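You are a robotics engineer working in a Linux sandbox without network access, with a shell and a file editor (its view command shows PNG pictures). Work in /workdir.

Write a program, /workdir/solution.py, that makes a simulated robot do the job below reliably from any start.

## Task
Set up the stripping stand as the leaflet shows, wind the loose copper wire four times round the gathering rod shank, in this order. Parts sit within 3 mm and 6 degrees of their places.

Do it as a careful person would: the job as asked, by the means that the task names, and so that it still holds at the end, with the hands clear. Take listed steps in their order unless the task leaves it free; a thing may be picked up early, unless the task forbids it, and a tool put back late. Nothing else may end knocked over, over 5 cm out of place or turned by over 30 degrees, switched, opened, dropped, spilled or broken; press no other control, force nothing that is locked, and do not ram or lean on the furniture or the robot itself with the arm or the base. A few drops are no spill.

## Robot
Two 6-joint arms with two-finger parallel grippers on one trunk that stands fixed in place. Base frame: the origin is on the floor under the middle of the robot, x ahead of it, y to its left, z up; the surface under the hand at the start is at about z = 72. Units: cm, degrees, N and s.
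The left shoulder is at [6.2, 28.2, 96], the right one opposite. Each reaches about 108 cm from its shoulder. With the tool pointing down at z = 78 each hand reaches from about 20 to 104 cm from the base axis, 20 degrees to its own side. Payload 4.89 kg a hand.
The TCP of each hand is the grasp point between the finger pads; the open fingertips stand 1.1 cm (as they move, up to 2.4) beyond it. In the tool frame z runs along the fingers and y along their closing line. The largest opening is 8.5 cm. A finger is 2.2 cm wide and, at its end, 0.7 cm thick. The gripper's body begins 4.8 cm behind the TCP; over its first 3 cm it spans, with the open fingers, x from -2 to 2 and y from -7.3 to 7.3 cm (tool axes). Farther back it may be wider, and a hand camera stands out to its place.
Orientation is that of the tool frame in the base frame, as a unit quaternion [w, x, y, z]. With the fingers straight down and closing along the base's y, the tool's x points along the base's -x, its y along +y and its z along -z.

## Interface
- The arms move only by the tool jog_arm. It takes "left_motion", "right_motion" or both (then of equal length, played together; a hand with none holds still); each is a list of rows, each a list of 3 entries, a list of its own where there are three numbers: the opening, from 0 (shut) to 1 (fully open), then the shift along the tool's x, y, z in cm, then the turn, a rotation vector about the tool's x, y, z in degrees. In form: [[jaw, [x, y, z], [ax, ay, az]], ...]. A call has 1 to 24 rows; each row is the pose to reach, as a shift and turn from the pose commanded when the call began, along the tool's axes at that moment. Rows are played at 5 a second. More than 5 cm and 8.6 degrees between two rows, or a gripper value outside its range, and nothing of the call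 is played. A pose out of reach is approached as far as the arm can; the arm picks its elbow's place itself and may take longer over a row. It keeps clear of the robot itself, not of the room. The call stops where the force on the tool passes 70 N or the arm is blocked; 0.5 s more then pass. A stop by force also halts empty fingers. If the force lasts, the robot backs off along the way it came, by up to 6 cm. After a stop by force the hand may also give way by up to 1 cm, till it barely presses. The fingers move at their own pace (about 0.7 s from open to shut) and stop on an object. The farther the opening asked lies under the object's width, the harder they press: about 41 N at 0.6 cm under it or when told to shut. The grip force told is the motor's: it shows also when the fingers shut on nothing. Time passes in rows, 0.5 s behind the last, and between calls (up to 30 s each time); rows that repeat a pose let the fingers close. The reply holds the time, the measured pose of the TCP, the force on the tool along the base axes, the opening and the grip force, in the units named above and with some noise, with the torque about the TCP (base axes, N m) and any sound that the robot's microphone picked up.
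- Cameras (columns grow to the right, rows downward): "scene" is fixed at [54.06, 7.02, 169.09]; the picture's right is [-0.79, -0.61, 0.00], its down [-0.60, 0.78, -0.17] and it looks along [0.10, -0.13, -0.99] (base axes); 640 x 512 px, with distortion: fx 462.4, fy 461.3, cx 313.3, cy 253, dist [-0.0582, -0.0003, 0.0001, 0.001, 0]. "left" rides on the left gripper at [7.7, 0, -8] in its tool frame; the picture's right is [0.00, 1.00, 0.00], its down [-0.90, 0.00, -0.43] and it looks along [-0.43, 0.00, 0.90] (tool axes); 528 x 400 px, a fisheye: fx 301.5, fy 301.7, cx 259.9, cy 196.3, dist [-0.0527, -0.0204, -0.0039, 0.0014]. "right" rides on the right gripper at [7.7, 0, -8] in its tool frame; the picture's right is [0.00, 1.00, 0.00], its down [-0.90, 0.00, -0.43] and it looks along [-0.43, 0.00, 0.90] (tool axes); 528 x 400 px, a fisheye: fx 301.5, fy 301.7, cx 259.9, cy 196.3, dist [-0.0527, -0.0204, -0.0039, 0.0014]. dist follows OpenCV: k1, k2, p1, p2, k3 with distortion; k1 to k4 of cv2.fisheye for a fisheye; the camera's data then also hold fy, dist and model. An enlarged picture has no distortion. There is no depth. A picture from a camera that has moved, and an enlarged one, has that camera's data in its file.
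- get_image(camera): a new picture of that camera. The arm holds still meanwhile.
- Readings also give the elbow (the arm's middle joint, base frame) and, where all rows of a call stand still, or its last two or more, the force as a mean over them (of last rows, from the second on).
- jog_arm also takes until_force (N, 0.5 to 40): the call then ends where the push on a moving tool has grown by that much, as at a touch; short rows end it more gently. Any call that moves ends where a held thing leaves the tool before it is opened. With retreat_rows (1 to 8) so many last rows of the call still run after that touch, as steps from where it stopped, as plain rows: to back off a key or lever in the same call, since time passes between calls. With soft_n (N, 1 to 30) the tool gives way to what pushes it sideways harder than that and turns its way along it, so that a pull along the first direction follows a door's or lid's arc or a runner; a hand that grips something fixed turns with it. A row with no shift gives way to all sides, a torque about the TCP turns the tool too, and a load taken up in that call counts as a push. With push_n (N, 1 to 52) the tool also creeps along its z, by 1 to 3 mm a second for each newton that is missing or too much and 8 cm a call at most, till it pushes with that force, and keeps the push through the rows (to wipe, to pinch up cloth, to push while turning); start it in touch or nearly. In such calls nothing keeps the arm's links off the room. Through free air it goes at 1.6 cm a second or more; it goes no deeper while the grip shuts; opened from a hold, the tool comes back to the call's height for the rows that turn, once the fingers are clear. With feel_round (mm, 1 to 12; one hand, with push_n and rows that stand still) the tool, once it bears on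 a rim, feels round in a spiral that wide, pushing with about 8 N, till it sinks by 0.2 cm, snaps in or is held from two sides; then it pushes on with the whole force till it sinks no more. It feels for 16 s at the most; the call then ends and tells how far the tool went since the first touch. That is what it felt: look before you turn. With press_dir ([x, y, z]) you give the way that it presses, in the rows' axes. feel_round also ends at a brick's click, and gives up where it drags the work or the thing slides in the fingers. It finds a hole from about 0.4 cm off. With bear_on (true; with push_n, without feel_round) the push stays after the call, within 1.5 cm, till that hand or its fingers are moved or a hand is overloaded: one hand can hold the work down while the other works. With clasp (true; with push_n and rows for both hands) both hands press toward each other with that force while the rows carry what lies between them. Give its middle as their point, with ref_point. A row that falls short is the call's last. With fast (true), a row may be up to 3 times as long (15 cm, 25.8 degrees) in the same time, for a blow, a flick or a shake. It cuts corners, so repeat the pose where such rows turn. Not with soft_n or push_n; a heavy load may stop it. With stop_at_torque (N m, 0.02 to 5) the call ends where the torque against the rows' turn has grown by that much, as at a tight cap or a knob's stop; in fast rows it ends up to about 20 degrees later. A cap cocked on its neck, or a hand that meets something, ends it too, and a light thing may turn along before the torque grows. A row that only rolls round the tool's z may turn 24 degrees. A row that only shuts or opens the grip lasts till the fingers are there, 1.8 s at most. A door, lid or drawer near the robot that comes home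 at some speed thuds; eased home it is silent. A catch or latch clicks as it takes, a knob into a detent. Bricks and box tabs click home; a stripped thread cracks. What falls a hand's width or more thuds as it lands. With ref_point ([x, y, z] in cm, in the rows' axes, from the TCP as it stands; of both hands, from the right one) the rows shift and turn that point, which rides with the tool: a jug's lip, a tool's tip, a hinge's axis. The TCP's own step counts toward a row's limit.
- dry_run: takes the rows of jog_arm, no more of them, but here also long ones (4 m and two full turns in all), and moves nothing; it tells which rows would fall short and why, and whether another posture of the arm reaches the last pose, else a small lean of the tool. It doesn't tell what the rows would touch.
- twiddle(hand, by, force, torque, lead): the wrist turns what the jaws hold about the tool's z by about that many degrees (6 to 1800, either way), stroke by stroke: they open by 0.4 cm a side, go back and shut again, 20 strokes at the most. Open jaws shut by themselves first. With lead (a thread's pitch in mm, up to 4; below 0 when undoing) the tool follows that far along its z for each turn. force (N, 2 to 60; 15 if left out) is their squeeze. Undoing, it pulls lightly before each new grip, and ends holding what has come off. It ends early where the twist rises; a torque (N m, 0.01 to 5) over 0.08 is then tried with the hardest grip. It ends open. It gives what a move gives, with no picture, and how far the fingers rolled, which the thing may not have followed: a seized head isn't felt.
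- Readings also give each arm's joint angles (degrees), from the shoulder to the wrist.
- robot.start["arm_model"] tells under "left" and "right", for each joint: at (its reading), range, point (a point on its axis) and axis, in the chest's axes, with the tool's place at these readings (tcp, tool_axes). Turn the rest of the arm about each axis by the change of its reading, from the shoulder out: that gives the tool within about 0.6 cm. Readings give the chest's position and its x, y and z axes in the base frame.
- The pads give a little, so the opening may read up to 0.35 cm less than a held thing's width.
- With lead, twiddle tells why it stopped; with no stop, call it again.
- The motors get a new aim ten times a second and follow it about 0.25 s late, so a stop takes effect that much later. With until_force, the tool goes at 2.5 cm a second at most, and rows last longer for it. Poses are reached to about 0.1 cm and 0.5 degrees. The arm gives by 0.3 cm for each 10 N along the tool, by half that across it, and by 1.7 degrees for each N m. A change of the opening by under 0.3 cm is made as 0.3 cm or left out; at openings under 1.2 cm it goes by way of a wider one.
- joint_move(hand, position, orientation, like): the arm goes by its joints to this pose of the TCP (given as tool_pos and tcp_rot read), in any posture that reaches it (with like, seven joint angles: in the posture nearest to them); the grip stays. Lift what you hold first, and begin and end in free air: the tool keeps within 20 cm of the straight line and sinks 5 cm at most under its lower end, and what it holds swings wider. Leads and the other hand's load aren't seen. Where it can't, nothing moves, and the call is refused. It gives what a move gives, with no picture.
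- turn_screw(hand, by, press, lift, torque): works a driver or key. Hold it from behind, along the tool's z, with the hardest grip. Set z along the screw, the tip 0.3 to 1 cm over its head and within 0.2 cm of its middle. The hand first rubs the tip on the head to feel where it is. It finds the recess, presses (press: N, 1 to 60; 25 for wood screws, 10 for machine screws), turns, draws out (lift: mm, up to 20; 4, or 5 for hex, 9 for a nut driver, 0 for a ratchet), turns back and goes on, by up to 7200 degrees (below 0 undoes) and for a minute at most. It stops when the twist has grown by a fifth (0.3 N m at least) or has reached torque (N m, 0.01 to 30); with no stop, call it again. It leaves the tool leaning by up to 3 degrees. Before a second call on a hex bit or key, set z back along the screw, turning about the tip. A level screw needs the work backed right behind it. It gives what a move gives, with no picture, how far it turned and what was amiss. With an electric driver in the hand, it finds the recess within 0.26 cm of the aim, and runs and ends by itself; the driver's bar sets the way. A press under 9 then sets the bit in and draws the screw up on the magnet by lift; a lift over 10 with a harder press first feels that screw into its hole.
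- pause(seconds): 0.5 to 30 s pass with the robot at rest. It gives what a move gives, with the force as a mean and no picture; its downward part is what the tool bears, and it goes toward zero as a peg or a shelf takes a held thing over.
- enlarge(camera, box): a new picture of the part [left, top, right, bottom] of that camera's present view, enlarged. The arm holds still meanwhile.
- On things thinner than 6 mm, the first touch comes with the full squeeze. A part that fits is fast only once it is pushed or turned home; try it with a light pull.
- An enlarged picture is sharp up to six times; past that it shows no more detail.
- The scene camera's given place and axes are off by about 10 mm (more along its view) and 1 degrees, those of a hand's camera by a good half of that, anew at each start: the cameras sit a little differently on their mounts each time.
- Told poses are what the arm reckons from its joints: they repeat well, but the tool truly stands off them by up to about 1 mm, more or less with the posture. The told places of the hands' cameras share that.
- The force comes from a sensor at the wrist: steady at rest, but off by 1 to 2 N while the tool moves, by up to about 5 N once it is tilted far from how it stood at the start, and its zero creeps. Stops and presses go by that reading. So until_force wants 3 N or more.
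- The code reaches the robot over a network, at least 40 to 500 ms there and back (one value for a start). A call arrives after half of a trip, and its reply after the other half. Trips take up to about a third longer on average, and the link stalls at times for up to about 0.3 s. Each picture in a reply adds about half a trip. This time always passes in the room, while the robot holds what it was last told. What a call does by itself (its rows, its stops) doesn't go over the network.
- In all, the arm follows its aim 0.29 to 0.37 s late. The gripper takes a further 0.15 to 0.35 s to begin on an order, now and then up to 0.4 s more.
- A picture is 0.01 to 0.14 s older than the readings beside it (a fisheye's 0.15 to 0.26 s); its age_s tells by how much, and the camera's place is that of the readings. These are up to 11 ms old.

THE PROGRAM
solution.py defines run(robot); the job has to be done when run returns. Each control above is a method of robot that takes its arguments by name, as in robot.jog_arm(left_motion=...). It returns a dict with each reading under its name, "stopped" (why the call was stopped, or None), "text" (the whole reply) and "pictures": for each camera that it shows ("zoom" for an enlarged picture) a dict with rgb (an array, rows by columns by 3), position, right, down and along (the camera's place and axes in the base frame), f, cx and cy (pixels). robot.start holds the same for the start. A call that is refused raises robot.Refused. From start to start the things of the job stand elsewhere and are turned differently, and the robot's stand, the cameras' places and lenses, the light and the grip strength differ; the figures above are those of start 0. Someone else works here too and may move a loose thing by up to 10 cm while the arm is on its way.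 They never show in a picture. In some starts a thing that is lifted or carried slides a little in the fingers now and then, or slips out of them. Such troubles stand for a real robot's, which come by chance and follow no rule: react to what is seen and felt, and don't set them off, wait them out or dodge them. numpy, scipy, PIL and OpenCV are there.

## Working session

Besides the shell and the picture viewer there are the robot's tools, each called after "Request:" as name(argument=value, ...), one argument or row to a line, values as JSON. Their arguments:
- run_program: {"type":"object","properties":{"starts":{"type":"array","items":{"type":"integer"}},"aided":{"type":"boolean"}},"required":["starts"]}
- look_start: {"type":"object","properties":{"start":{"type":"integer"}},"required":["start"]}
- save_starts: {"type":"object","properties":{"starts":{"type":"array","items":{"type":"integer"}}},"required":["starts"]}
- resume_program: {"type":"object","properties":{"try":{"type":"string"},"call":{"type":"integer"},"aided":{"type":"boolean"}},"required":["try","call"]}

Start 0 reads:
time_s: 0.0
left_tool_pos: [61.04, 29.36, 99.85]
left_tcp_rot: [-0.001, -0.001, 1.0, -0.001]
left_wrist_force: [0.0, 0.0, 0.0]
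left_ft_torque: [0.0, 0.0, 0.0]
left_opening: 8.51
left_grip_force: 0.1
left_joint angles: [-0.8, 11.1, 0.0, 99.3, 110.2, 89.9, -0.8]
left_elbow: [14.22, 41.39, 137.7]
right_tool_pos: [62.08, -20.79, 102.59]
right_tcp_rot: [0.0, 0.0, 1.0, 0.0]
right_wrist_force: [0.0, 0.0, 0.0]
right_ft_torque: [0.0, 0.0, 0.0]
right_opening: 8.51
right_grip_force: 0.2
right_joint angles: [7.8, 14.5, 0.0, 90.8, 105.3, 90.0, 7.8]
right_elbow: [16.4, -39.91, 137.19]
chest position: [-0.01, -0.01, 96.01]
chest axes: [[1.0, -0.0002, 0.0], [0.0002, 1.0, 0.0], [0.0, 0.0, 1.0]]
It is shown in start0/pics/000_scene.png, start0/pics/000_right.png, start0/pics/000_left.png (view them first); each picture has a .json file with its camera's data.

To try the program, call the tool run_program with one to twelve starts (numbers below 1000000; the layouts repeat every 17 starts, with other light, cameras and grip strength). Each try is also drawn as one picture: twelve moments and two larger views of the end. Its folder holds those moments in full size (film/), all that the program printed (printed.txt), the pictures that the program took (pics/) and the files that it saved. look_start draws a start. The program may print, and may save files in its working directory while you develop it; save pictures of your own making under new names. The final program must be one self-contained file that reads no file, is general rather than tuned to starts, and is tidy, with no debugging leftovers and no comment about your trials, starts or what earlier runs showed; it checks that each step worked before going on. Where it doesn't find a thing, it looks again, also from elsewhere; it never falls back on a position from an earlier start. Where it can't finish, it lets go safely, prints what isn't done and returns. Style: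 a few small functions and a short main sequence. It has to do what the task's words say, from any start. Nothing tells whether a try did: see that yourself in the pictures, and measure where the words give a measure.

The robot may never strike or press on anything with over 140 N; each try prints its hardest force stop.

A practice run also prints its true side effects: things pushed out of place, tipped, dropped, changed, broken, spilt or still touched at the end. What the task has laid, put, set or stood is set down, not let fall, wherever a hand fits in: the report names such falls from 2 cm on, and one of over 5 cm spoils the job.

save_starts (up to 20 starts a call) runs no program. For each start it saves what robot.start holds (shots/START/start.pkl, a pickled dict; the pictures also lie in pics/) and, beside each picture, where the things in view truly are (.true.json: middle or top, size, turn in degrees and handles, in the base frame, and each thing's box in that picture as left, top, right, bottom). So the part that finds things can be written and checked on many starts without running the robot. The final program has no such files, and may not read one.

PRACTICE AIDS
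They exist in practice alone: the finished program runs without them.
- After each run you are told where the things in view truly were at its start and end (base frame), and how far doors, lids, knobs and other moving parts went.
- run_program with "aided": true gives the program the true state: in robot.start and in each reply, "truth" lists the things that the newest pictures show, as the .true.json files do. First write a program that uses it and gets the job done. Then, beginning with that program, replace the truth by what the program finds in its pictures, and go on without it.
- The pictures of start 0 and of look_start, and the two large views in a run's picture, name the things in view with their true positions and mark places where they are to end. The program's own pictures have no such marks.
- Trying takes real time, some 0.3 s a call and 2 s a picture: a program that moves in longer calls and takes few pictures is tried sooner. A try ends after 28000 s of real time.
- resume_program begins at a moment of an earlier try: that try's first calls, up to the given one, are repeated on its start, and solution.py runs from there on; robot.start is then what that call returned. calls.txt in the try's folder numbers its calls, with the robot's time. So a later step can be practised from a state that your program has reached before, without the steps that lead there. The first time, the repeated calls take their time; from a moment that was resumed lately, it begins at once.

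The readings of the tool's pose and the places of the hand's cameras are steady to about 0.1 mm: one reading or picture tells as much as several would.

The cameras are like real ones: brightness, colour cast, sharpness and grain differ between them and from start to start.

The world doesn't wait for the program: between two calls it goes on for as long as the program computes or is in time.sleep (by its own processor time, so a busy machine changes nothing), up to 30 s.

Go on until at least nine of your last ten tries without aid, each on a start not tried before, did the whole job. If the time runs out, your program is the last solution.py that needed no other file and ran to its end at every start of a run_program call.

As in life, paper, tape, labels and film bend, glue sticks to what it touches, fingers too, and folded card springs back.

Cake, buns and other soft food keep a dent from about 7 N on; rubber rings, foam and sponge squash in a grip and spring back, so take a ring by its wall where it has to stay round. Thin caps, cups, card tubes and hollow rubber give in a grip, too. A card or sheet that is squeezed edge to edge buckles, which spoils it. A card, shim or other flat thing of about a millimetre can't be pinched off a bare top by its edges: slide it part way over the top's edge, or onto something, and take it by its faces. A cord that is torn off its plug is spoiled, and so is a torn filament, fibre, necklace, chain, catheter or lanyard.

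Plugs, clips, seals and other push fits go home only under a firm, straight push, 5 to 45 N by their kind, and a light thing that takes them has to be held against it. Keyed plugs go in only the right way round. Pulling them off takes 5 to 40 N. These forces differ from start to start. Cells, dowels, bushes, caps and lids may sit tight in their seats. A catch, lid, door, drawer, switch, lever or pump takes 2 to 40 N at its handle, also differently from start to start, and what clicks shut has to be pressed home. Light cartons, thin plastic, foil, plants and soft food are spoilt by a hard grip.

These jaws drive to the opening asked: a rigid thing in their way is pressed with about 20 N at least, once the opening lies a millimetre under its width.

```bash
cd /workdir; ls -laR . | head -50; cat start0/pics/*.json; nproc; free -g; python3 -V
```

```text
.:
total 16
drwxr-xr-x  4 agent agent 4096 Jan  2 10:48 .
drwxr-xr-x 22 root  root  4096 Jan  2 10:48 ..
drwxr-xr-x  2 agent agent 4096 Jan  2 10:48 pics
drwxr-xr-x  3 agent agent 4096 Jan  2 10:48 start0

./pics:
total 8
drwxr-xr-x 2 agent agent 4096 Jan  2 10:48 .
drwxr-xr-x 4 agent agent 4096 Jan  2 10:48 ..

./start0:
total 12
drwxr-xr-x 3 agent agent 4096 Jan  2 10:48 .
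drwxr-xr-x 4 agent agent 4096 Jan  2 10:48 ..
drwxr-xr-x 2 agent agent 4096 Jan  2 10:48 pics

./start0/pics:
total 1072
drwxr-xr-x 2 agent agent   4096 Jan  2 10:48 .
drwxr-xr-x 3 agent agent   4096 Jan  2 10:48 ..
-rw-r--r-- 1 agent agent    272 Jan  1  1970 000_left.json
-rw-r--r-- 1 agent agent 303671 Jan  1  1970 000_left.png
-rw-r--r-- 1 agent agent    274 Jan  1  1970 000_right.json
-rw-r--r-- 1 agent agent 312460 Jan  1  1970 000_right.png
-rw-r--r-- 1 agent agent    273 Jan  1  1970 000_scene.json
-rw-r--r-- 1 agent agent 454313 Jan  1  1970 000_scene.png
{"position": [53.32, 29.28, 107.82], "right": [0.0007, 1.0, -0.0023], "down": [0.9033, 0.0003, 0.4289], "along": [0.4289, -0.0024, -0.9033], "f": 301.5, "cx": 259.9, "cy": 196.3, "fy": 301.7, "dist": [-0.0527, -0.0204, -0.0039, 0.0014], "model": "fisheye", "age_s": 0.182}{"position": [54.39, -20.91, 110.69], "right": [0.0017, 1.0, -0.0007], "down": [0.9023, -0.0014, 0.4312], "along": [0.4312, -0.0013, -0.9023], "f": 301.5, "cx": 259.9, "cy": 196.3, "fy": 301.7, "dist": [-0.0527, -0.0204, -0.0039, 0.0014], "model": "fisheye", "age_s": 0.234}{"position": [54.06, 7.02, 169.09], "right": [-0.7923, -0.6101, 0.0], "down": [-0.6017, 0.7814, -0.1653], "along": [0.1008, -0.131, -0.9862], "f": 462.4, "cx": 313.3, "cy": 253.0, "fy": 461.3, "dist": [-0.0582, -0.0003, 0.0001, 0.001, 0], "model": "radial", "age_s": 0.091}2
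               total        used        free      shared  buff/cache   available
Mem:               3           0           3           0           0           3
Swap:              0           0           0
Python 3.13.15
```

View /workdir/start0/pics/000_scene.png

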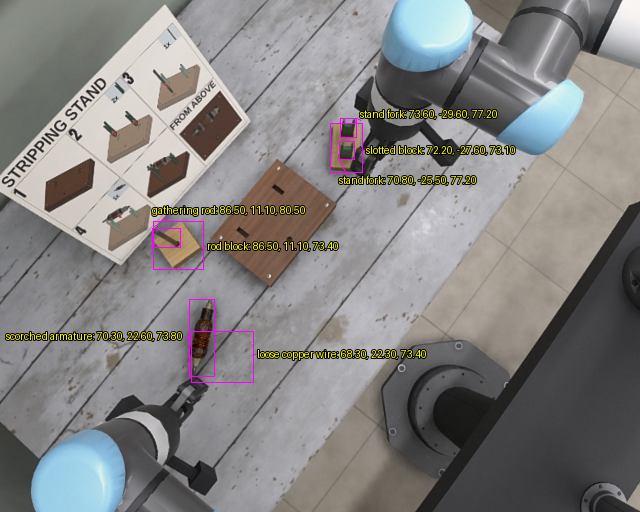

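View /workdir/start0/pics/000_right.png

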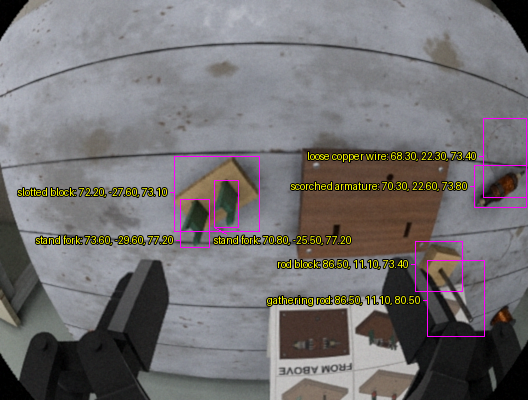

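View /workdir/start0/pics/000_left.png

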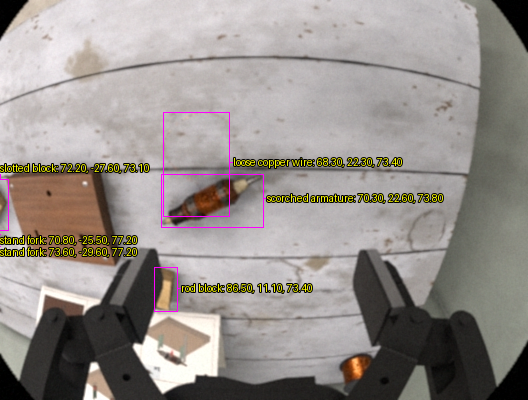

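Request:
save_starts(
  starts=[0,1,2,3,4,5,6,7,8,9,10,11,12,13,14,15,16],
)

```text
shots/0: start.pkl, pics/000_scene.true.json, pics/000_right.true.json, pics/000_left.true.json
shots/1: start.pkl, pics/000_scene.true.json, pics/000_right.true.json, pics/000_left.true.json
shots/2: start.pkl, pics/000_scene.true.json, pics/000_right.true.json, pics/000_left.true.json
shots/3: start.pkl, pics/000_scene.true.json, pics/000_right.true.json, pics/000_left.true.json
shots/4: start.pkl, pics/000_scene.true.json, pics/000_right.true.json, pics/000_left.true.json
shots/5: start.pkl, pics/000_scene.true.json, pics/000_right.true.json, pics/000_left.true.json
shots/6: start.pkl, pics/000_scene.true.json, pics/000_right.true.json, pics/000_left.true.json
shots/7: start.pkl, pics/000_scene.true.json, pics/000_right.true.json, pics/000_left.true.json
shots/8: start.pkl, pics/000_scene.true.json, pics/000_right.true.json, pics/000_left.true.json
shots/9: start.pkl, pics/000_scene.true.json, pics/000_right.true.json, pics/000_left.true.json
shots/10: start.pkl, pics/000_scene.true.json, pics/000_right.true.json, pics/000_left.true.json
shots/11: start.pkl, pics/000_scene.true.json, pics/000_right.true.json, pics/000_left.true.json
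shots/12: start.pkl, pics/000_scene.true.json, pics/000_right.true.json, pics/000_left.true.json
shots/13: start.pkl, pics/000_scene.true.json, pics/000_right.true.json, pics/000_left.true.json
shots/14: start.pkl, pics/000_scene.true.json, pics/000_right.true.json, pics/000_left.true.json
shots/15: start.pkl, pics/000_scene.true.json, pics/000_right.true.json, pics/000_left.true.json
shots/16: start.pkl, pics/000_scene.true.json, pics/000_right.true.json, pics/000_left.true.json
```

```bash
cd /workdir; ls -R shots | head -40; cat shots/0/pics/*scene.true.json; python3 -c "
import pickle
d=pickle.load(open('shots/0/start.pkl','rb'))
for k,v in d.items():
    if k!='pictures': print(k,':',v)
print({k:{kk:(vv if kk!='rgb' else vv.shape) for kk,vv in v.items()} for k,v in d['pictures'].items()})
"; pip list 2>/dev/null
```

```text
shots:
0
1
10
11
12
13
14
15
16
2
3
4
5
6
7
8
9

shots/0:
pics
start.pkl

shots/0/pics:
000_left.json
000_left.png
000_left.true.json
000_right.json
000_right.png
000_right.true.json
000_scene.json
000_scene.png
000_scene.true.json

shots/1:
pics
start.pkl

shots/1/pics:
000_left.json
{"time_s": 0.0, "things": [{"name": "stand fork", "centre": [70.8, -25.5, 77.2], "size": [0.8, 2.6, 8.4], "yaw": -56.0, "tilt": 0, "foot_top_z": [73.0, 81.4], "box": [339, 141, 354, 159]}, {"name": "stand fork", "centre": [73.6, -29.6, 77.2], "size": [0.8, 2.6, 8.4], "yaw": -56.0, "tilt": 0, "foot_top_z": [73.0, 81.4], "box": [340, 118, 356, 137]}, {"name": "gathering rod", "centre": [86.5, 11.1, 80.5], "size": [1.0, 1.0, 15.5], "yaw": -105.0, "tilt": 0, "foot_top_z": [72.8, 88.3], "box": [152, 228, 180, 247]}, {"name": "scorched armature", "centre": [70.3, 22.6, 73.8], "size": [15.5, 3.6, 3.6], "yaw": -63.0, "tilt": 0, "foot_top_z": [72.0, 75.6], "box": [189, 299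, 214, 376]}, {"name": "loose copper wire", "centre": [68.3, 22.3, 73.4], "corners": [[71.1, 24.9, 73.5], [60.3, 26.0, 73.9], [60.4, 18.6, 72.0], [66.1, 17.8, 72.1]], "top_z": 75.5, "box": [191, 331, 253, 382]}, {"name": "gathering rod shank", "top": [86.5, 11.1, 80.5], "size": [11.4, 1.0], "yaw": 180.0}, {"name": "slotted block", "centre": [72.2, -27.6, 73.1], "size": [10.0, 6.0, 2.2], "yaw": -56.0, "tilt": 0, "foot_top_z": [72.0, 74.2], "box": [330, 123, 362, 172]}, {"name": "rod block", "centre": [86.5, 11.1, 73.4], "size": [7.0, 7.0, 2.8], "yaw": -105.0, "tilt": 0, "foot_top_z": [72.0, 74.8], "box": [153, 221, 203, 269]}]}stopped : None
text : time_s: 0.0
left_tool_pos: [61.04, 29.36, 99.85]
left_tcp_rot: [-0.001, -0.001, 1.0, -0.001]
left_wrist_force: [0.0, 0.0, 0.0]
left_ft_torque: [0.0, 0.0, 0.0]
left_opening: 8.51
left_grip_force: 0.1
left_joint angles: [-0.8, 11.1, 0.0, 99.3, 110.2, 89.9, -0.8]
left_elbow: [14.22, 41.39, 137.7]
right_tool_pos: [62.08, -20.79, 102.59]
right_tcp_rot: [0.0, 0.0, 1.0, 0.0]
right_wrist_force: [0.0, 0.0, 0.0]
right_ft_torque: [0.0, 0.0, 0.0]
right_opening: 8.51
right_grip_force: 0.2
right_joint angles: [7.8, 14.5, 0.0, 90.8, 105.3, 90.0, 7.8]
right_elbow: [16.4, -39.91, 137.19]
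chest position: [-0.01, -0.01, 96.01]
chest axes: [[1.0, -0.0002, 0.0], [0.0002, 1.0, 0.0], [0.0, 0.0, 1.0]]
time_s : 0.0
left_tool_pos : [61.04, 29.36, 99.85]
left_tcp_rot : [-0.001, -0.001, 1.0, -0.001]
left_wrist_force : [0.0, 0.0, 0.0]
left_ft_torque : [0.0, 0.0, 0.0]
left_opening : 8.51
left_grip_force : 0.1
left_joint angles : [-0.8, 11.1, 0.0, 99.3, 110.2, 89.9, -0.8]
left_elbow : [14.22, 41.39, 137.7]
right_tool_pos : [62.08, -20.79, 102.59]
right_tcp_rot : [0.0, 0.0, 1.0, 0.0]
right_wrist_force : [0.0, 0.0, 0.0]
right_ft_torque : [0.0, 0.0, 0.0]
right_opening : 8.51
right_grip_force : 0.2
right_joint angles : [7.8, 14.5, 0.0, 90.8, 105.3, 90.0, 7.8]
right_elbow : [16.4, -39.91, 137.19]
chest position : [-0.01, -0.01, 96.01]
chest axes : [[1.0, -0.0002, 0.0], [0.0002, 1.0, 0.0], [0.0, 0.0, 1.0]]
arm_model : {'left': {'at': [-0.81, 11.05, 0.0, 99.3, 110.24, 89.93, -0.75], 'range': [[-170.0, 170.0], [-95.0, 112.0], [0.0, 0.0], [2.0, 164.0], [-66.0, 273.0], [-170.0, 170.0], [-175.0, 175.0]], 'point': [[6.0, 42.0, 0.0], [6.2, 28.2, 0.0], [6.2, 28.2, 0.0], [14.16, 41.42, 41.71], [50.91, 41.94, 28.08], [51.09, 29.24, 28.08], [61.07, 29.37, 18.06]], 'axis': [[0.0, 0.0, -1.0], [-0.0142, 0.9999, 0.0], [0.0, 0.0, 0.0], [-0.0142, 0.9999, 0.0], [0.0142, -0.9999, 0.0], [0.9999, 0.0142, -0.002], [0.002, 0.0012, 1.0]], 'slides': [False, False, False, False, False, False, False], 'tcp': [61.04, 29.35, 3.85], 'tool_axes': [[-1.0, -0.0011, 0.002], [-0.0011, 1.0, -0.0012], [-0.002, -0.0012, -1.0]]}, 'right': {'at': [7.81, 14.48, 0.0, 90.84, 105.35, 90.0, 7.81], 'range': [[-170.0, 170.0], [-95.0, 112.0], [0.0, 0.0], [2.0, 164.0], [-66.0, 273.0], [-170.0, 170.0], [-175.0, 175.0]], 'point': [[6.0, -42.0, 0.0], [4.13, -28.33, 0.0], [4.13, -28.33, 0.0], [16.43, -39.86, 41.15], [53.89, -34.73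, 30.8], [52.16, -22.15, 30.8], [62.08, -20.79, 20.8]], 'axis': [[0.0, 0.0, 1.0], [-0.1358, 0.9907, 0.0], [0.0, 0.0, 0.0], [-0.1358, 0.9907, 0.0], [0.1358, -0.9907, 0.0], [-0.9907, -0.1358, -0.0005], [0.0005, 0.0001, -1.0]], 'slides': [False, False, False, False, False, False, False], 'tcp': [62.08, -20.78, 6.6], 'tool_axes': [[-1.0, 0.0001, -0.0005], [0.0001, 1.0, 0.0001], [0.0005, 0.0001, -1.0]]}}
{'scene': {'position': array([ 54.06,   7.02, 169.09]), 'right': array([-0.7923, -0.6101,  0.    ]), 'down': array([-0.6017,  0.7814, -0.1653]), 'along': array([ 0.1008, -0.131 , -0.9862]), 'f': 462.4, 'cx': 313.3, 'cy': 253.0, 'fy': 461.3, 'dist': array([-0.0582, -0.0003,  0.0001,  0.001 ,  0.    ]), 'model': 'radial', 'age_s': 0.091, 'rgb': (512, 640, 3)}, 'right': {'position': array([ 54.39, -20.91, 110.69]), 'right': array([ 1.7e-03,  1.0e+00, -7.0e-04]), 'down': array([ 0.9023, -0.0014,  0.4312]), 'along': array([ 0.4312, -0.0013, -0.9023]), 'f': 301.5, 'cx': 259.9, 'cy': 196.3, 'fy': 301.7, 'dist': array([-0.0527, -0.0204, -0.0039,  0.0014]), 'model': 'fisheye', 'age_s': 0.234, 'rgb': (400, 528, 3)}, 'left': {'position': array([ 53.32,  29.28, 107.82]), 'right': array([ 7.0e-04,  1.0e+00, -2.3e-03]), 'down': array([9.033e-01, 3.000e-04, 4.289e-01]), 'along': array([ 0.4289, -0.0024, -0.9033]), 'f': 301.5, 'cx': 259.9, 'cy': 196.3, 'fy': 301.7, 'dist': array([-0.0527, -0.0204, -0.0039,  0.0014]), 'model': 'fisheye', 'age_s': 0.182, 'rgb': (400, 528, 3)}}
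```

```bash
cd /workdir; python3 -c "
import json,pickle
for s in range(17):
    d=json.load(open(f'shots/{s}/pics/000_scene.true.json'))
    st=pickle.load(open(f'shots/{s}/start.pkl','rb'))
    print('---',s, st['left_tool_pos'],st['right_tool_pos'],st['left_tcp_rot'],st['right_tcp_rot'], st['pictures']['scene']['position'], st['pictures']['scene']['along'], st['chest position'])
    for t in d['things']:
        print('  ',{k:v for k,v in t.items() if k not in ('box','tilt')})
"; python3 -c "
import cv2, scipy, numpy; print(cv2.__version__, scipy.__version__, numpy.__version__)"; python3 -c "import matplotlib; print(matplotlib.__version__)"; python3 -c "import mujoco"; which gcc g++
```

```text
--- 0 [61.04, 29.36, 99.85] [62.08, -20.79, 102.59] [-0.001, -0.001, 1.0, -0.001] [0.0, 0.0, 1.0, 0.0] [ 54.06   7.02 169.09] [ 0.1008 -0.131  -0.9862] [-0.01, -0.01, 96.01]
   {'name': 'stand fork', 'centre': [70.8, -25.5, 77.2], 'size': [0.8, 2.6, 8.4], 'yaw': -56.0, 'foot_top_z': [73.0, 81.4]}
   {'name': 'stand fork', 'centre': [73.6, -29.6, 77.2], 'size': [0.8, 2.6, 8.4], 'yaw': -56.0, 'foot_top_z': [73.0, 81.4]}
   {'name': 'gathering rod', 'centre': [86.5, 11.1, 80.5], 'size': [1.0, 1.0, 15.5], 'yaw': -105.0, 'foot_top_z': [72.8, 88.3]}
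   {'name': 'scorched armature', 'centre': [70.3, 22.6, 73.8], 'size': [15.5, 3.6, 3.6], 'yaw': -63.0, 'foot_top_z': [72.0, 75.6]}
   {'name': 'loose copper wire', 'centre': [68.3, 22.3, 73.4], 'corners': [[71.1, 24.9, 73.5], [60.3, 26.0, 73.9], [60.4, 18.6, 72.0], [66.1, 17.8, 72.1]], 'top_z': 75.5}
   {'name': 'gathering rod shank', 'top': [86.5, 11.1, 80.5], 'size': [11.4, 1.0], 'yaw': 180.0}
   {'name': 'slotted block', 'centre': [72.2, -27.6, 73.1], 'size': [10.0, 6.0, 2.2], 'yaw': -56.0, 'foot_top_z': [72.0, 74.2]}
   {'name': 'rod block', 'centre': [86.5, 11.1, 73.4], 'size': [7.0, 7.0, 2.8], 'yaw': -105.0, 'foot_top_z': [72.0, 74.8]}
--- 1 [66.66, 28.62, 105.95] [69.64, -40.27, 103.42] [0.0, -0.001, 1.0, -0.002] [0.0, 0.0, 1.0, -0.001] [ 45.96  -1.25 173.35] [ 0.1723 -0.0982 -0.9801] [0.0, 0.0, 95.99]
   {'name': 'stand fork', 'centre': [68.5, -27.3, 77.2], 'size': [0.8, 2.6, 8.4], 'yaw': -68.0, 'foot_top_z': [73.0, 81.4]}
   {'name': 'stand fork', 'centre': [70.4, -31.9, 77.2], 'size': [0.8, 2.6, 8.4], 'yaw': -68.0, 'foot_top_z': [73.0, 81.4]}
   {'name': 'gathering rod', 'centre': [80.2, 9.3, 80.5], 'size': [1.0, 1.0, 15.5], 'yaw': -95.0, 'foot_top_z': [72.8, 88.3]}
   {'name': 'scorched armature', 'centre': [62.6, 14.3, 73.8], 'size': [15.5, 3.6, 3.6], 'yaw': -107.0, 'foot_top_z': [72.0, 75.6]}
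   {'name': 'loose copper wire', 'centre': [61.0, 15.5, 73.4], 'corners': [[64.7, 15.4, 73.5], [57.7, 23.7, 73.9], [52.6, 17.6, 72.0], [63.9, 13.1, 73.2]], 'top_z': 75.5}
   {'name': 'gathering rod shank', 'top': [80.2, 9.3, 80.5], 'size': [11.4, 1.0], 'yaw': -95.0}
   {'name': 'slotted block', 'centre': [69.4, -29.6, 73.1], 'size': [10.0, 6.0, 2.2], 'yaw': -68.0, 'foot_top_z': [72.0, 74.2]}
   {'name': 'rod block', 'centre': [80.2, 9.3, 73.4], 'size': [7.0, 7.0, 2.8], 'yaw': -95.0, 'foot_top_z': [72.0, 74.8]}
   {'name': 'leaflet', 'centre': [97.7, -19.7, 85.3], 'size': [42.0, 19.3, 26.5], 'yaw': -90.0, 'foot_top_z': [72.0, 98.5]}
--- 2 [65.81, 25.44, 97.43] [64.35, -32.69, 100.77] [0.0, 0.0, 1.0, 0.0] [0.0, 0.001, 1.0, 0.0] [ 47.82 -19.66 171.21] [ 0.2759  0.2391 -0.931 ] [0.02, 0.01, 96.01]
   {'name': 'stand fork', 'centre': [84.4, -24.7, 77.2], 'size': [0.8, 2.6, 8.4], 'yaw': -95.0, 'foot_top_z': [73.0, 81.4]}
   {'name': 'stand fork', 'centre': [84.0, -29.7, 77.2], 'size': [0.8, 2.6, 8.4], 'yaw': -95.0, 'foot_top_z': [73.0, 81.4]}
   {'name': 'gathering rod', 'centre': [87.3, 14.4, 80.5], 'size': [1.0, 1.0, 15.5], 'yaw': -124.0, 'foot_top_z': [72.8, 88.3]}
   {'name': 'scorched armature', 'centre': [64.5, 16.3, 73.8], 'size': [15.5, 3.6, 3.6], 'yaw': -102.0, 'foot_top_z': [72.0, 75.6]}
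   {'name': 'loose copper wire', 'centre': [62.8, 17.4, 73.4], 'corners': [[66.5, 17.7, 73.5], [58.8, 25.3, 73.9], [54.3, 19.4, 72.0], [58.2, 15.3, 72.1]], 'top_z': 75.5}
   {'name': 'gathering rod shank', 'top': [87.3, 14.4, 80.5], 'size': [11.4, 1.0], 'yaw': -104.0}
   {'name': 'rod block', 'centre': [87.3, 14.4, 73.4], 'size': [7.0, 7.0, 2.8], 'yaw': -124.0, 'foot_top_z': [72.0, 74.8]}
   {'name': 'slotted block', 'centre': [84.2, -27.2, 73.1], 'size': [10.0, 6.0, 2.2], 'yaw': -95.0, 'foot_top_z': [72.0, 74.2]}
--- 3 [56.49, 36.57, 107.04] [54.04, -14.89, 105.04] [-0.001, 0.0, 1.0, 0.0] [0.0, 0.0, 1.0, 0.0] [ 50.98   1.52 175.89] [ 0.1676  0.0198 -0.9857] [-0.0, -0.0, 96.01]
   {'name': 'stand fork', 'centre': [80.0, -14.1, 77.2], 'size': [0.8, 2.6, 8.4], 'yaw': -106.0, 'foot_top_z': [73.0, 81.4]}
   {'name': 'stand fork', 'centre': [78.7, -18.9, 77.2], 'size': [0.8, 2.6, 8.4], 'yaw': -106.0, 'foot_top_z': [73.0, 81.4]}
   {'name': 'gathering rod', 'centre': [82.1, 26.4, 80.5], 'size': [1.0, 1.0, 15.5], 'yaw': -122.0, 'foot_top_z': [72.8, 88.3]}
   {'name': 'scorched armature', 'centre': [61.7, 23.1, 73.8], 'size': [15.5, 3.6, 3.6], 'yaw': -179.0, 'foot_top_z': [72.0, 75.6]}
   {'name': 'loose copper wire', 'centre': [62.4, 25.0, 73.4], 'corners': [[69.2, 30.6, 73.9], [62.5, 33.7, 72.0], [59.3, 29.0, 72.1], [63.5, 21.4, 73.5]], 'top_z': 75.5}
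   {'name': 'gathering rod shank', 'top': [82.1, 26.4, 80.5], 'size': [11.4, 1.0], 'yaw': -117.0}
   {'name': 'slotted block', 'centre': [79.4, -16.5, 73.1], 'size': [10.0, 6.0, 2.2], 'yaw': -106.0, 'foot_top_z': [72.0, 74.2]}
   {'name': 'rod block', 'centre': [82.1, 26.4, 73.4], 'size': [7.0, 7.0, 2.8], 'yaw': -122.0, 'foot_top_z': [72.0, 74.8]}
--- 4 [62.73, 39.11, 101.46] [40.26, -58.77, 99.41] [0.0, 0.0, 1.0, 0.0] [0.0, 0.0, 1.0, 0.0] [ 41.28   3.45 188.32] [ 0.3309 -0.0653 -0.9414] [0.01, -0.01, 96.0]
   {'name': 'stand fork', 'centre': [88.3, -21.6, 77.2], 'size': [0.8, 2.6, 8.4], 'yaw': -121.0, 'foot_top_z': [73.0, 81.4]}
   {'name': 'stand fork', 'centre': [85.7, -25.9, 77.2], 'size': [0.8, 2.6, 8.4], 'yaw': -121.0, 'foot_top_z': [73.0, 81.4]}
   {'name': 'gathering rod', 'centre': [93.2, 23.4, 80.5], 'size': [1.0, 1.0, 15.5], 'yaw': -78.0, 'foot_top_z': [72.8, 88.3]}
   {'name': 'scorched armature', 'centre': [74.2, 19.4, 73.8], 'size': [15.5, 3.6, 3.6], 'yaw': -141.0, 'foot_top_z': [72.0, 75.6]}
   {'name': 'loose copper wire', 'centre': [73.5, 21.3, 73.4], 'corners': [[76.6, 19.1, 73.5], [75.4, 29.9, 73.9], [68.2, 28.2, 72.0], [68.6, 22.5, 72.1]], 'top_z': 75.5}
   {'name': 'gathering rod shank', 'top': [93.2, 23.4, 80.5], 'size': [11.4, 1.0], 'yaw': -69.0}
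   {'name': 'rod block', 'centre': [93.2, 23.4, 73.4], 'size': [7.0, 7.0, 2.8], 'yaw': -78.0, 'foot_top_z': [72.0, 74.8]}
--- 5 [54.6, 31.87, 106.33] [66.24, -21.08, 101.67] [0.0, 0.001, 1.0, 0.0] [0.0, 0.0, 1.0, 0.0] [ 58.24  -2.16 172.63] [ 0.1942  0.0346 -0.9803] [-0.01, 0.01, 96.0]
   {'name': 'stand fork', 'centre': [85.5, -19.1, 77.2], 'size': [0.8, 2.6, 8.4], 'yaw': -87.0, 'foot_top_z': [73.0, 81.4]}
   {'name': 'stand fork', 'centre': [85.7, -24.1, 77.2], 'size': [0.8, 2.6, 8.4], 'yaw': -87.0, 'foot_top_z': [73.0, 81.4]}
   {'name': 'gathering rod', 'centre': [83.8, 24.7, 80.5], 'size': [1.0, 1.0, 15.5], 'yaw': -76.0, 'foot_top_z': [72.8, 88.3]}
   {'name': 'scorched armature', 'centre': [90.9, 6.4, 73.8], 'size': [15.5, 3.6, 3.6], 'yaw': -138.0, 'foot_top_z': [72.0, 75.6]}
   {'name': 'loose copper wire', 'centre': [90.1, 8.3, 73.4], 'corners': [[93.3, 6.3, 73.5], [91.5, 17.0, 73.9], [84.4, 14.8, 72.0], [85.2, 9.2, 72.1]], 'top_z': 75.5}
   {'name': 'gathering rod shank', 'top': [83.8, 24.7, 80.5], 'size': [11.4, 1.0], 'yaw': 0.0}
   {'name': 'slotted block', 'centre': [85.6, -21.6, 73.1], 'size': [10.0, 6.0, 2.2], 'yaw': -87.0, 'foot_top_z': [72.0, 74.2]}
   {'name': 'rod block', 'centre': [83.8, 24.7, 73.4], 'size': [7.0, 7.0, 2.8], 'yaw': -76.0, 'foot_top_z': [72.0, 74.8]}
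--- 6 [64.59, 27.63, 103.38] [61.48, -16.6, 104.03] [0.0, 0.0, 1.0, 0.0] [0.0, 0.0, 1.0, 0.0] [ 16.2   24.52 157.32] [ 0.5338 -0.3792 -0.7558] [-0.02, 0.01, 96.01]
   {'name': 'stand fork', 'centre': [59.1, -19.2, 77.2], 'size': [0.8, 2.6, 8.4], 'yaw': -58.0, 'foot_top_z': [73.0, 81.4]}
   {'name': 'stand fork', 'centre': [61.7, -23.4, 77.2], 'size': [0.8, 2.6, 8.4], 'yaw': -58.0, 'foot_top_z': [73.0, 81.4]}
   {'name': 'gathering rod', 'centre': [83.2, 17.9, 80.5], 'size': [1.0, 1.0, 15.5], 'yaw': -80.0, 'foot_top_z': [72.8, 88.3]}
   {'name': 'scorched armature', 'centre': [67.5, 17.2, 73.8], 'size': [15.5, 3.6, 3.6], 'yaw': 21.0, 'foot_top_z': [72.0, 75.6]}
   {'name': 'loose copper wire', 'centre': [67.5, 17.5, 73.9], 'corners': [[70.9, 14.7, 72.0], [67.2, 21.0, 74.1], [61.2, 15.8, 74.8], [67.2, 11.0, 72.1]], 'top_z': 76.8}
   {'name': 'gathering rod shank', 'top': [83.2, 17.9, 80.5], 'size': [11.4, 1.0], 'yaw': -76.0}
   {'name': 'slotted block', 'centre': [60.4, -21.3, 73.1], 'size': [10.0, 6.0, 2.2], 'yaw': -58.0, 'foot_top_z': [72.0, 74.2]}
   {'name': 'rod block', 'centre': [83.2, 17.9, 73.4], 'size': [7.0, 7.0, 2.8], 'yaw': -80.0, 'foot_top_z': [72.0, 74.8]}
--- 7 [67.53, 29.15, 97.04] [59.44, -21.47, 106.69] [0.0, 0.0, 1.0, 0.0] [0.0, 0.0, 1.0, 0.0] [ 60.86 -21.19 173.56] [ 0.2355  0.3    -0.9244] [-0.0, 0.01, 95.98]
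   {'name': 'stand fork', 'centre': [90.2, -19.3, 77.2], 'size': [0.8, 2.6, 8.4], 'yaw': -125.0, 'foot_top_z': [73.0, 81.4]}
   {'name': 'stand fork', 'centre': [87.4, -23.4, 77.2], 'size': [0.8, 2.6, 8.4], 'yaw': -125.0, 'foot_top_z': [73.0, 81.4]}
   {'name': 'gathering rod', 'centre': [94.4, 17.6, 80.5], 'size': [1.0, 1.0, 15.5], 'yaw': -108.0, 'foot_top_z': [72.8, 88.3]}
   {'name': 'scorched armature', 'centre': [72.9, 25.2, 73.8], 'size': [15.5, 3.6, 3.6], 'yaw': -119.0, 'foot_top_z': [72.0, 75.6]}
   {'name': 'loose copper wire', 'centre': [71.6, 26.7, 73.4], 'corners': [[75.3, 25.8, 73.5], [70.1, 35.4, 73.9], [64.1, 31.2, 72.0], [66.6, 26.0, 72.1]], 'top_z': 75.5}
   {'name': 'gathering rod shank', 'top': [94.4, 17.6, 80.5], 'size': [11.4, 1.0], 'yaw': 180.0}
   {'name': 'rod block', 'centre': [94.4, 17.6, 73.4], 'size': [7.0, 7.0, 2.8], 'yaw': -108.0, 'foot_top_z': [72.0, 74.8]}
   {'name': 'slotted block', 'centre': [88.8, -21.4, 73.1], 'size': [10.0, 6.0, 2.2], 'yaw': -125.0, 'foot_top_z': [72.0, 74.2]}
--- 8 [68.98, 23.0, 103.15] [61.73, -33.05, 96.97] [0.0, 0.0, 1.0, 0.0] [0.0, 0.0, 1.0, 0.0] [ 45.84   3.4  164.27] [ 0.2937 -0.1256 -0.9476] [-0.01, 0.02, 96.01]
   {'name': 'stand fork', 'centre': [75.3, -26.9, 77.2], 'size': [0.8, 2.6, 8.4], 'yaw': -65.0, 'foot_top_z': [73.0, 81.4]}
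   {'name': 'stand fork', 'centre': [77.4, -31.4, 77.2], 'size': [0.8, 2.6, 8.4], 'yaw': -65.0, 'foot_top_z': [73.0, 81.4]}
   {'name': 'gathering rod', 'centre': [82.4, 14.1, 80.5], 'size': [1.0, 1.0, 15.5], 'yaw': -86.0, 'foot_top_z': [72.8, 88.3]}
   {'name': 'scorched armature', 'centre': [70.7, 11.6, 73.8], 'size': [15.5, 3.6, 3.6], 'yaw': -75.0, 'foot_top_z': [72.0, 75.6]}
   {'name': 'loose copper wire', 'centre': [68.6, 11.7, 73.4], 'corners': [[71.9, 13.7, 73.5], [61.5, 16.9, 73.9], [60.2, 9.6, 72.0], [65.6, 7.7, 72.1]], 'top_z': 75.5}
   {'name': 'gathering rod shank', 'top': [82.4, 14.1, 80.5], 'size': [11.4, 1.0], 'yaw': -88.0}
   {'name': 'slotted block', 'centre': [76.3, -29.1, 73.1], 'size': [10.0, 6.0, 2.2], 'yaw': -65.0, 'foot_top_z': [72.0, 74.2]}
   {'name': 'rod block', 'centre': [82.4, 14.1, 73.4], 'size': [7.0, 7.0, 2.8], 'yaw': -86.0, 'foot_top_z': [72.0, 74.8]}
--- 9 [63.55, 36.05, 103.17] [63.6, -25.43, 98.6] [0.0, 0.0, 1.0, 0.0] [0.001, 0.001, 1.0, 0.0] [ 62.66   4.84 172.32] [ 0.1028 -0.0797 -0.9915] [0.01, 0.01, 95.99]
   {'name': 'stand fork', 'centre': [79.1, -27.7, 77.2], 'size': [0.8, 2.6, 8.4], 'yaw': -121.0, 'foot_top_z': [73.0, 81.4]}
   {'name': 'stand fork', 'centre': [76.5, -31.9, 77.2], 'size': [0.8, 2.6, 8.4], 'yaw': -121.0, 'foot_top_z': [73.0, 81.4]}
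   {'name': 'gathering rod', 'centre': [87.9, 21.2, 80.5], 'size': [1.0, 1.0, 15.5], 'yaw': -105.0, 'foot_top_z': [72.8, 88.3]}
   {'name': 'scorched armature', 'centre': [75.3, 10.4, 73.8], 'size': [15.5, 3.6, 3.6], 'yaw': -158.0, 'foot_top_z': [72.0, 75.6]}
   {'name': 'loose copper wire', 'centre': [75.2, 12.4, 73.4], 'corners': [[79.5, 20.1, 73.9], [72.1, 20.6, 72.0], [70.9, 15.1, 72.1], [77.5, 9.5, 73.5]], 'top_z': 75.5}
   {'name': 'gathering rod shank', 'top': [87.9, 21.2, 80.5], 'size': [11.4, 1.0], 'yaw': -99.0}
   {'name': 'slotted block', 'centre': [77.8, -29.8, 73.1], 'size': [10.0, 6.0, 2.2], 'yaw': -121.0, 'foot_top_z': [72.0, 74.2]}
   {'name': 'rod block', 'centre': [87.9, 21.2, 73.4], 'size': [7.0, 7.0, 2.8], 'yaw': -105.0, 'foot_top_z': [72.0, 74.8]}
--- 10 [59.55, 25.11, 99.03] [51.79, -21.4, 107.32] [-0.001, 0.0, 1.0, 0.0] [0.0, 0.0, 1.0, 0.0] [ 39.62   5.83 170.65] [ 0.2289 -0.083  -0.9699] [0.01, 0.01, 95.99]
   {'name': 'stand fork', 'centre': [75.4, -25.8, 77.2], 'size': [0.8, 2.6, 8.4], 'yaw': -126.0, 'foot_top_z': [73.0, 81.4]}
   {'name': 'stand fork', 'centre': [72.4, -29.8, 77.2], 'size': [0.8, 2.6, 8.4], 'yaw': -126.0, 'foot_top_z': [73.0, 81.4]}
   {'name': 'gathering rod', 'centre': [78.2, 12.6, 80.5], 'size': [1.0, 1.0, 15.5], 'yaw': -81.0, 'foot_top_z': [72.8, 88.3]}
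   {'name': 'scorched armature', 'centre': [61.4, 16.4, 73.8], 'size': [15.5, 3.6, 3.6], 'yaw': 170.0, 'foot_top_z': [72.0, 75.6]}
   {'name': 'loose copper wire', 'centre': [62.4, 18.1, 73.4], 'corners': [[70.2, 22.3, 73.9], [63.6, 26.6, 72.0], [60.4, 14.9, 73.2], [62.7, 14.4, 73.5]], 'top_z': 75.5}
   {'name': 'gathering rod shank', 'top': [78.2, 12.6, 80.5], 'size': [11.4, 1.0], 'yaw': 0.0}
   {'name': 'rod block', 'centre': [78.2, 12.6, 73.4], 'size': [7.0, 7.0, 2.8], 'yaw': -81.0, 'foot_top_z': [72.0, 74.8]}
   {'name': 'slotted block', 'centre': [73.9, -27.8, 73.1], 'size': [10.0, 6.0, 2.2], 'yaw': -126.0, 'foot_top_z': [72.0, 74.2]}
   {'name': 'leaflet', 'centre': [96.3, 8.6, 85.3], 'size': [42.0, 19.3, 26.5], 'yaw': -93.0, 'foot_top_z': [72.0, 98.5]}
--- 11 [61.46, 22.57, 103.52] [57.78, -23.6, 103.48] [0.0, 0.0, 1.0, 0.0] [0.0, 0.0, 1.0, 0.0] [ 67.32  10.26 174.01] [ 0.0878 -0.13   -0.9876] [-0.01, -0.0, 96.0]
   {'name': 'stand fork', 'centre': [75.4, -22.7, 77.2], 'size': [0.8, 2.6, 8.4], 'yaw': -101.0, 'foot_top_z': [73.0, 81.4]}
   {'name': 'stand fork', 'centre': [74.5, -27.6, 77.2], 'size': [0.8, 2.6, 8.4], 'yaw': -101.0, 'foot_top_z': [73.0, 81.4]}
   {'name': 'gathering rod', 'centre': [95.1, 20.4, 80.5], 'size': [1.0, 1.0, 15.5], 'yaw': -88.0, 'foot_top_z': [72.8, 88.3]}
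   {'name': 'scorched armature', 'centre': [74.5, 11.9, 73.8], 'size': [15.5, 3.6, 3.6], 'yaw': 48.0, 'foot_top_z': [72.0, 75.6]}
   {'name': 'loose copper wire', 'centre': [72.4, 10.3, 73.6], 'corners': [[73.7, 14.3, 73.6], [71.9, 14.7, 73.8], [65.7, 4.1, 73.8], [73.1, 1.2, 72.1]], 'top_z': 76.1}
   {'name': 'gathering rod shank', 'top': [95.1, 20.4, 80.5], 'size': [11.4, 1.0], 'yaw': -88.0}
   {'name': 'slotted block', 'centre': [75.0, -25.2, 73.1], 'size': [10.0, 6.0, 2.2], 'yaw': -101.0, 'foot_top_z': [72.0, 74.2]}
--- 12 [73.26, 33.76, 98.98] [58.68, -16.08, 99.32] [0.0, 0.0, 1.0, -0.001] [0.0, 0.0, 1.0, 0.0] [ 27.23   7.8  200.08] [ 0.34   -0.0058 -0.9404] [0.0, 0.02, 96.0]
   {'name': 'stand fork', 'centre': [62.1, -16.3, 77.2], 'size': [0.8, 2.6, 8.4], 'yaw': -83.0, 'foot_top_z': [73.0, 81.4]}
   {'name': 'stand fork', 'centre': [62.7, -21.3, 77.2], 'size': [0.8, 2.6, 8.4], 'yaw': -83.0, 'foot_top_z': [73.0, 81.4]}
   {'name': 'gathering rod', 'centre': [83.0, 23.7, 80.5], 'size': [1.0, 1.0, 15.5], 'yaw': -79.0, 'foot_top_z': [72.8, 88.3]}
   {'name': 'scorched armature', 'centre': [72.3, 26.0, 73.8], 'size': [15.5, 3.6, 3.6], 'yaw': -88.0, 'foot_top_z': [72.0, 75.6]}
   {'name': 'loose copper wire', 'centre': [70.3, 26.6, 73.4], 'corners': [[73.9, 27.8, 73.5], [64.6, 33.3, 73.9], [61.8, 26.0, 72.0], [73.9, 25.4, 73.2]], 'top_z': 75.5}
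   {'name': 'gathering rod shank', 'top': [83.0, 23.7, 80.5], 'size': [11.4, 1.0], 'yaw': -86.0}
   {'name': 'slotted block', 'centre': [62.4, -18.8, 73.1], 'size': [10.0, 6.0, 2.2], 'yaw': -83.0, 'foot_top_z': [72.0, 74.2]}
   {'name': 'rod block', 'centre': [83.0, 23.7, 73.4], 'size': [7.0, 7.0, 2.8], 'yaw': -79.0, 'foot_top_z': [72.0, 74.8]}
   {'name': 'leaflet', 'centre': [104.6, 7.2, 85.3], 'size': [42.0, 19.3, 26.5], 'yaw': -102.0, 'foot_top_z': [72.0, 98.5]}
--- 13 [51.07, 23.06, 107.1] [55.7, -25.63, 105.59] [0.0, 0.0, 1.0, 0.0] [0.0, 0.001, 1.0, 0.0] [ 50.52   8.54 175.43] [ 0.1028 -0.1842 -0.9775] [-0.01, 0.01, 96.01]
   {'name': 'stand fork', 'centre': [61.7, -25.0, 77.2], 'size': [0.8, 2.6, 8.4], 'yaw': -104.0, 'foot_top_z': [73.0, 81.4]}
   {'name': 'stand fork', 'centre': [60.5, -29.9, 77.2], 'size': [0.8, 2.6, 8.4], 'yaw': -104.0, 'foot_top_z': [73.0, 81.4]}
   {'name': 'gathering rod', 'centre': [85.3, 9.8, 80.5], 'size': [1.0, 1.0, 15.5], 'yaw': -81.0, 'foot_top_z': [72.8, 88.3]}
   {'name': 'scorched armature', 'centre': [67.7, 21.2, 73.8], 'size': [15.5, 3.6, 3.6], 'yaw': -77.0, 'foot_top_z': [72.0, 75.6]}
   {'name': 'loose copper wire', 'centre': [65.7, 21.4, 73.4], 'corners': [[69.0, 23.2, 73.5], [58.7, 26.8, 73.9], [57.4, 19.0, 72.0], [69.4, 20.9, 73.2]], 'top_z': 75.5}
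   {'name': 'gathering rod shank', 'top': [85.3, 9.8, 80.5], 'size': [11.4, 1.0], 'yaw': -86.0}
   {'name': 'slotted block', 'centre': [61.1, -27.5, 73.1], 'size': [10.0, 6.0, 2.2], 'yaw': -104.0, 'foot_top_z': [72.0, 74.2]}
--- 14 [61.22, 20.83, 100.63] [55.63, -29.27, 98.07] [0.0, 0.0, 1.0, 0.0] [-0.001, 0.0, 1.0, 0.001] [ 51.17 -19.6  169.57] [ 0.2792  0.2267 -0.9331] [0.0, -0.0, 96.01]
   {'name': 'stand fork', 'centre': [74.7, -28.1, 77.2], 'size': [0.8, 2.6, 8.4], 'yaw': -63.0, 'foot_top_z': [73.0, 81.4]}
   {'name': 'stand fork', 'centre': [77.0, -32.6, 77.2], 'size': [0.8, 2.6, 8.4], 'yaw': -63.0, 'foot_top_z': [73.0, 81.4]}
   {'name': 'gathering rod', 'centre': [90.8, 8.7, 80.5], 'size': [1.0, 1.0, 15.5], 'yaw': -129.0, 'foot_top_z': [72.8, 88.3]}
   {'name': 'scorched armature', 'centre': [64.5, 12.1, 73.8], 'size': [15.5, 3.6, 3.6], 'yaw': -115.0, 'foot_top_z': [72.0, 75.6]}
   {'name': 'loose copper wire', 'centre': [63.1, 13.5, 73.4], 'corners': [[66.8, 12.9, 73.5], [61.0, 22.1, 73.9], [55.2, 16.8, 72.0], [65.7, 10.8, 73.2]], 'top_z': 75.5}
   {'name': 'gathering rod shank', 'top': [90.8, 8.7, 80.5], 'size': [11.4, 1.0], 'yaw': -135.0}
   {'name': 'slotted block', 'centre': [75.9, -30.4, 73.1], 'size': [10.0, 6.0, 2.2], 'yaw': -63.0, 'foot_top_z': [72.0, 74.2]}
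   {'name': 'rod block', 'centre': [90.8, 8.7, 73.4], 'size': [7.0, 7.0, 2.8], 'yaw': -129.0, 'foot_top_z': [72.0, 74.8]}
--- 15 [67.17, 34.98, 105.61] [64.46, -20.27, 97.56] [0.0, 0.0, 1.0, 0.0] [0.0, 0.001, 1.0, 0.0] [ 51.42  21.74 166.65] [ 0.2043 -0.2511 -0.9462] [0.01, 0.01, 95.99]
   {'name': 'stand fork', 'centre': [76.1, -17.4, 77.2], 'size': [0.8, 2.6, 8.4], 'yaw': -117.0, 'foot_top_z': [73.0, 81.4]}
   {'name': 'stand fork', 'centre': [73.8, -21.8, 77.2], 'size': [0.8, 2.6, 8.4], 'yaw': -117.0, 'foot_top_z': [73.0, 81.4]}
   {'name': 'gathering rod', 'centre': [84.0, 23.2, 80.5], 'size': [1.0, 1.0, 15.5], 'yaw': -95.0, 'foot_top_z': [72.8, 88.3]}
   {'name': 'scorched armature', 'centre': [75.8, 21.8, 73.8], 'size': [15.5, 3.6, 3.6], 'yaw': -85.0, 'foot_top_z': [72.0, 75.6]}
   {'name': 'loose copper wire', 'centre': [73.9, 22.3, 73.4], 'corners': [[77.4, 23.7, 73.5], [67.8, 28.7, 73.9], [65.4, 21.2, 72.0], [77.5, 21.3, 73.2]], 'top_z': 75.5}
   {'name': 'gathering rod shank', 'top': [84.0, 23.2, 80.5], 'size': [11.4, 1.0], 'yaw': 180.0}
   {'name': 'slotted block', 'centre': [75.0, -19.6, 73.1], 'size': [10.0, 6.0, 2.2], 'yaw': -117.0, 'foot_top_z': [72.0, 74.2]}
   {'name': 'rod block', 'centre': [84.0, 23.2, 73.4], 'size': [7.0, 7.0, 2.8], 'yaw': -95.0, 'foot_top_z': [72.0, 74.8]}
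   {'name': 'leaflet', 'centre': [100.2, -1.8, 85.3], 'size': [42.0, 19.3, 26.5], 'yaw': -89.0, 'foot_top_z': [72.0, 98.5]}
--- 16 [52.68, 18.93, 104.28] [64.57, -18.35, 106.19] [0.0, 0.0, 1.0, -0.001] [0.0, 0.0, 1.0, 0.0] [ 60.32  10.99 171.66] [ 0.1114 -0.2166 -0.9699] [-0.0, -0.01, 96.0]
   {'name': 'stand fork', 'centre': [69.5, -21.4, 77.2], 'size': [0.8, 2.6, 8.4], 'yaw': -106.0, 'foot_top_z': [73.0, 81.4]}
   {'name': 'stand fork', 'centre': [68.2, -26.3, 77.2], 'size': [0.8, 2.6, 8.4], 'yaw': -106.0, 'foot_top_z': [73.0, 81.4]}
   {'name': 'gathering rod', 'centre': [87.2, 13.0, 80.5], 'size': [1.0, 1.0, 15.5], 'yaw': -82.0, 'foot_top_z': [72.8, 88.3]}
   {'name': 'scorched armature', 'centre': [76.6, 19.2, 73.8], 'size': [15.5, 3.6, 3.6], 'yaw': -87.0, 'foot_top_z': [72.0, 75.6]}
   {'name': 'loose copper wire', 'centre': [74.6, 19.8, 73.4], 'corners': [[78.2, 21.0, 73.5], [68.8, 26.4, 73.9], [65.9, 19.6, 72.0], [70.8, 16.6, 72.1]], 'top_z': 75.5}
   {'name': 'gathering rod shank', 'top': [87.2, 13.0, 80.5], 'size': [11.4, 1.0], 'yaw': -86.0}
   {'name': 'slotted block', 'centre': [68.8, -23.8, 73.1], 'size': [10.0, 6.0, 2.2], 'yaw': -106.0, 'foot_top_z': [72.0, 74.2]}
4.12.0 1.16.1 2.3.5Traceback (most recent call last):
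  File "<string>", line 1, in <module>
    import matplotlib; print(matplotlib.__version__)
    ^^^^^^^^^^^^^^^^^
ModuleNotFoundError: No module named 'matplotlib'
which: no gcc in (/usr/local/sbin:/usr/local/bin:/usr/sbin:/usr/bin:/sbin:/bin)
which: no g++ in (/usr/local/sbin:/usr/local/bin:/usr/sbin:/usr/bin:/sbin:/bin)
```

```bash
cd /workdir; mkdir -p tmp; python3 -c "
import pickle,numpy as np,cv2
ims=[]
for s in range(17):
    st=pickle.load(open(f'shots/{s}/start.pkl','rb'))
    im=st['pictures']['scene']['rgb'][:,:,::-1].copy()
    cv2.putText(im,str(s),(10,30),0,1,(0,0,255),2)
    ims.append(im)
ims.append(ims[0]*0)
for k in range(3):
    a=ims[k*6:k*6+6]
    cv2.imwrite(f'tmp/scenes{k}.png',np.vstack([np.hstack(a[:3]),np.hstack(a[3:])]))
"
```

```text
(no output)
```

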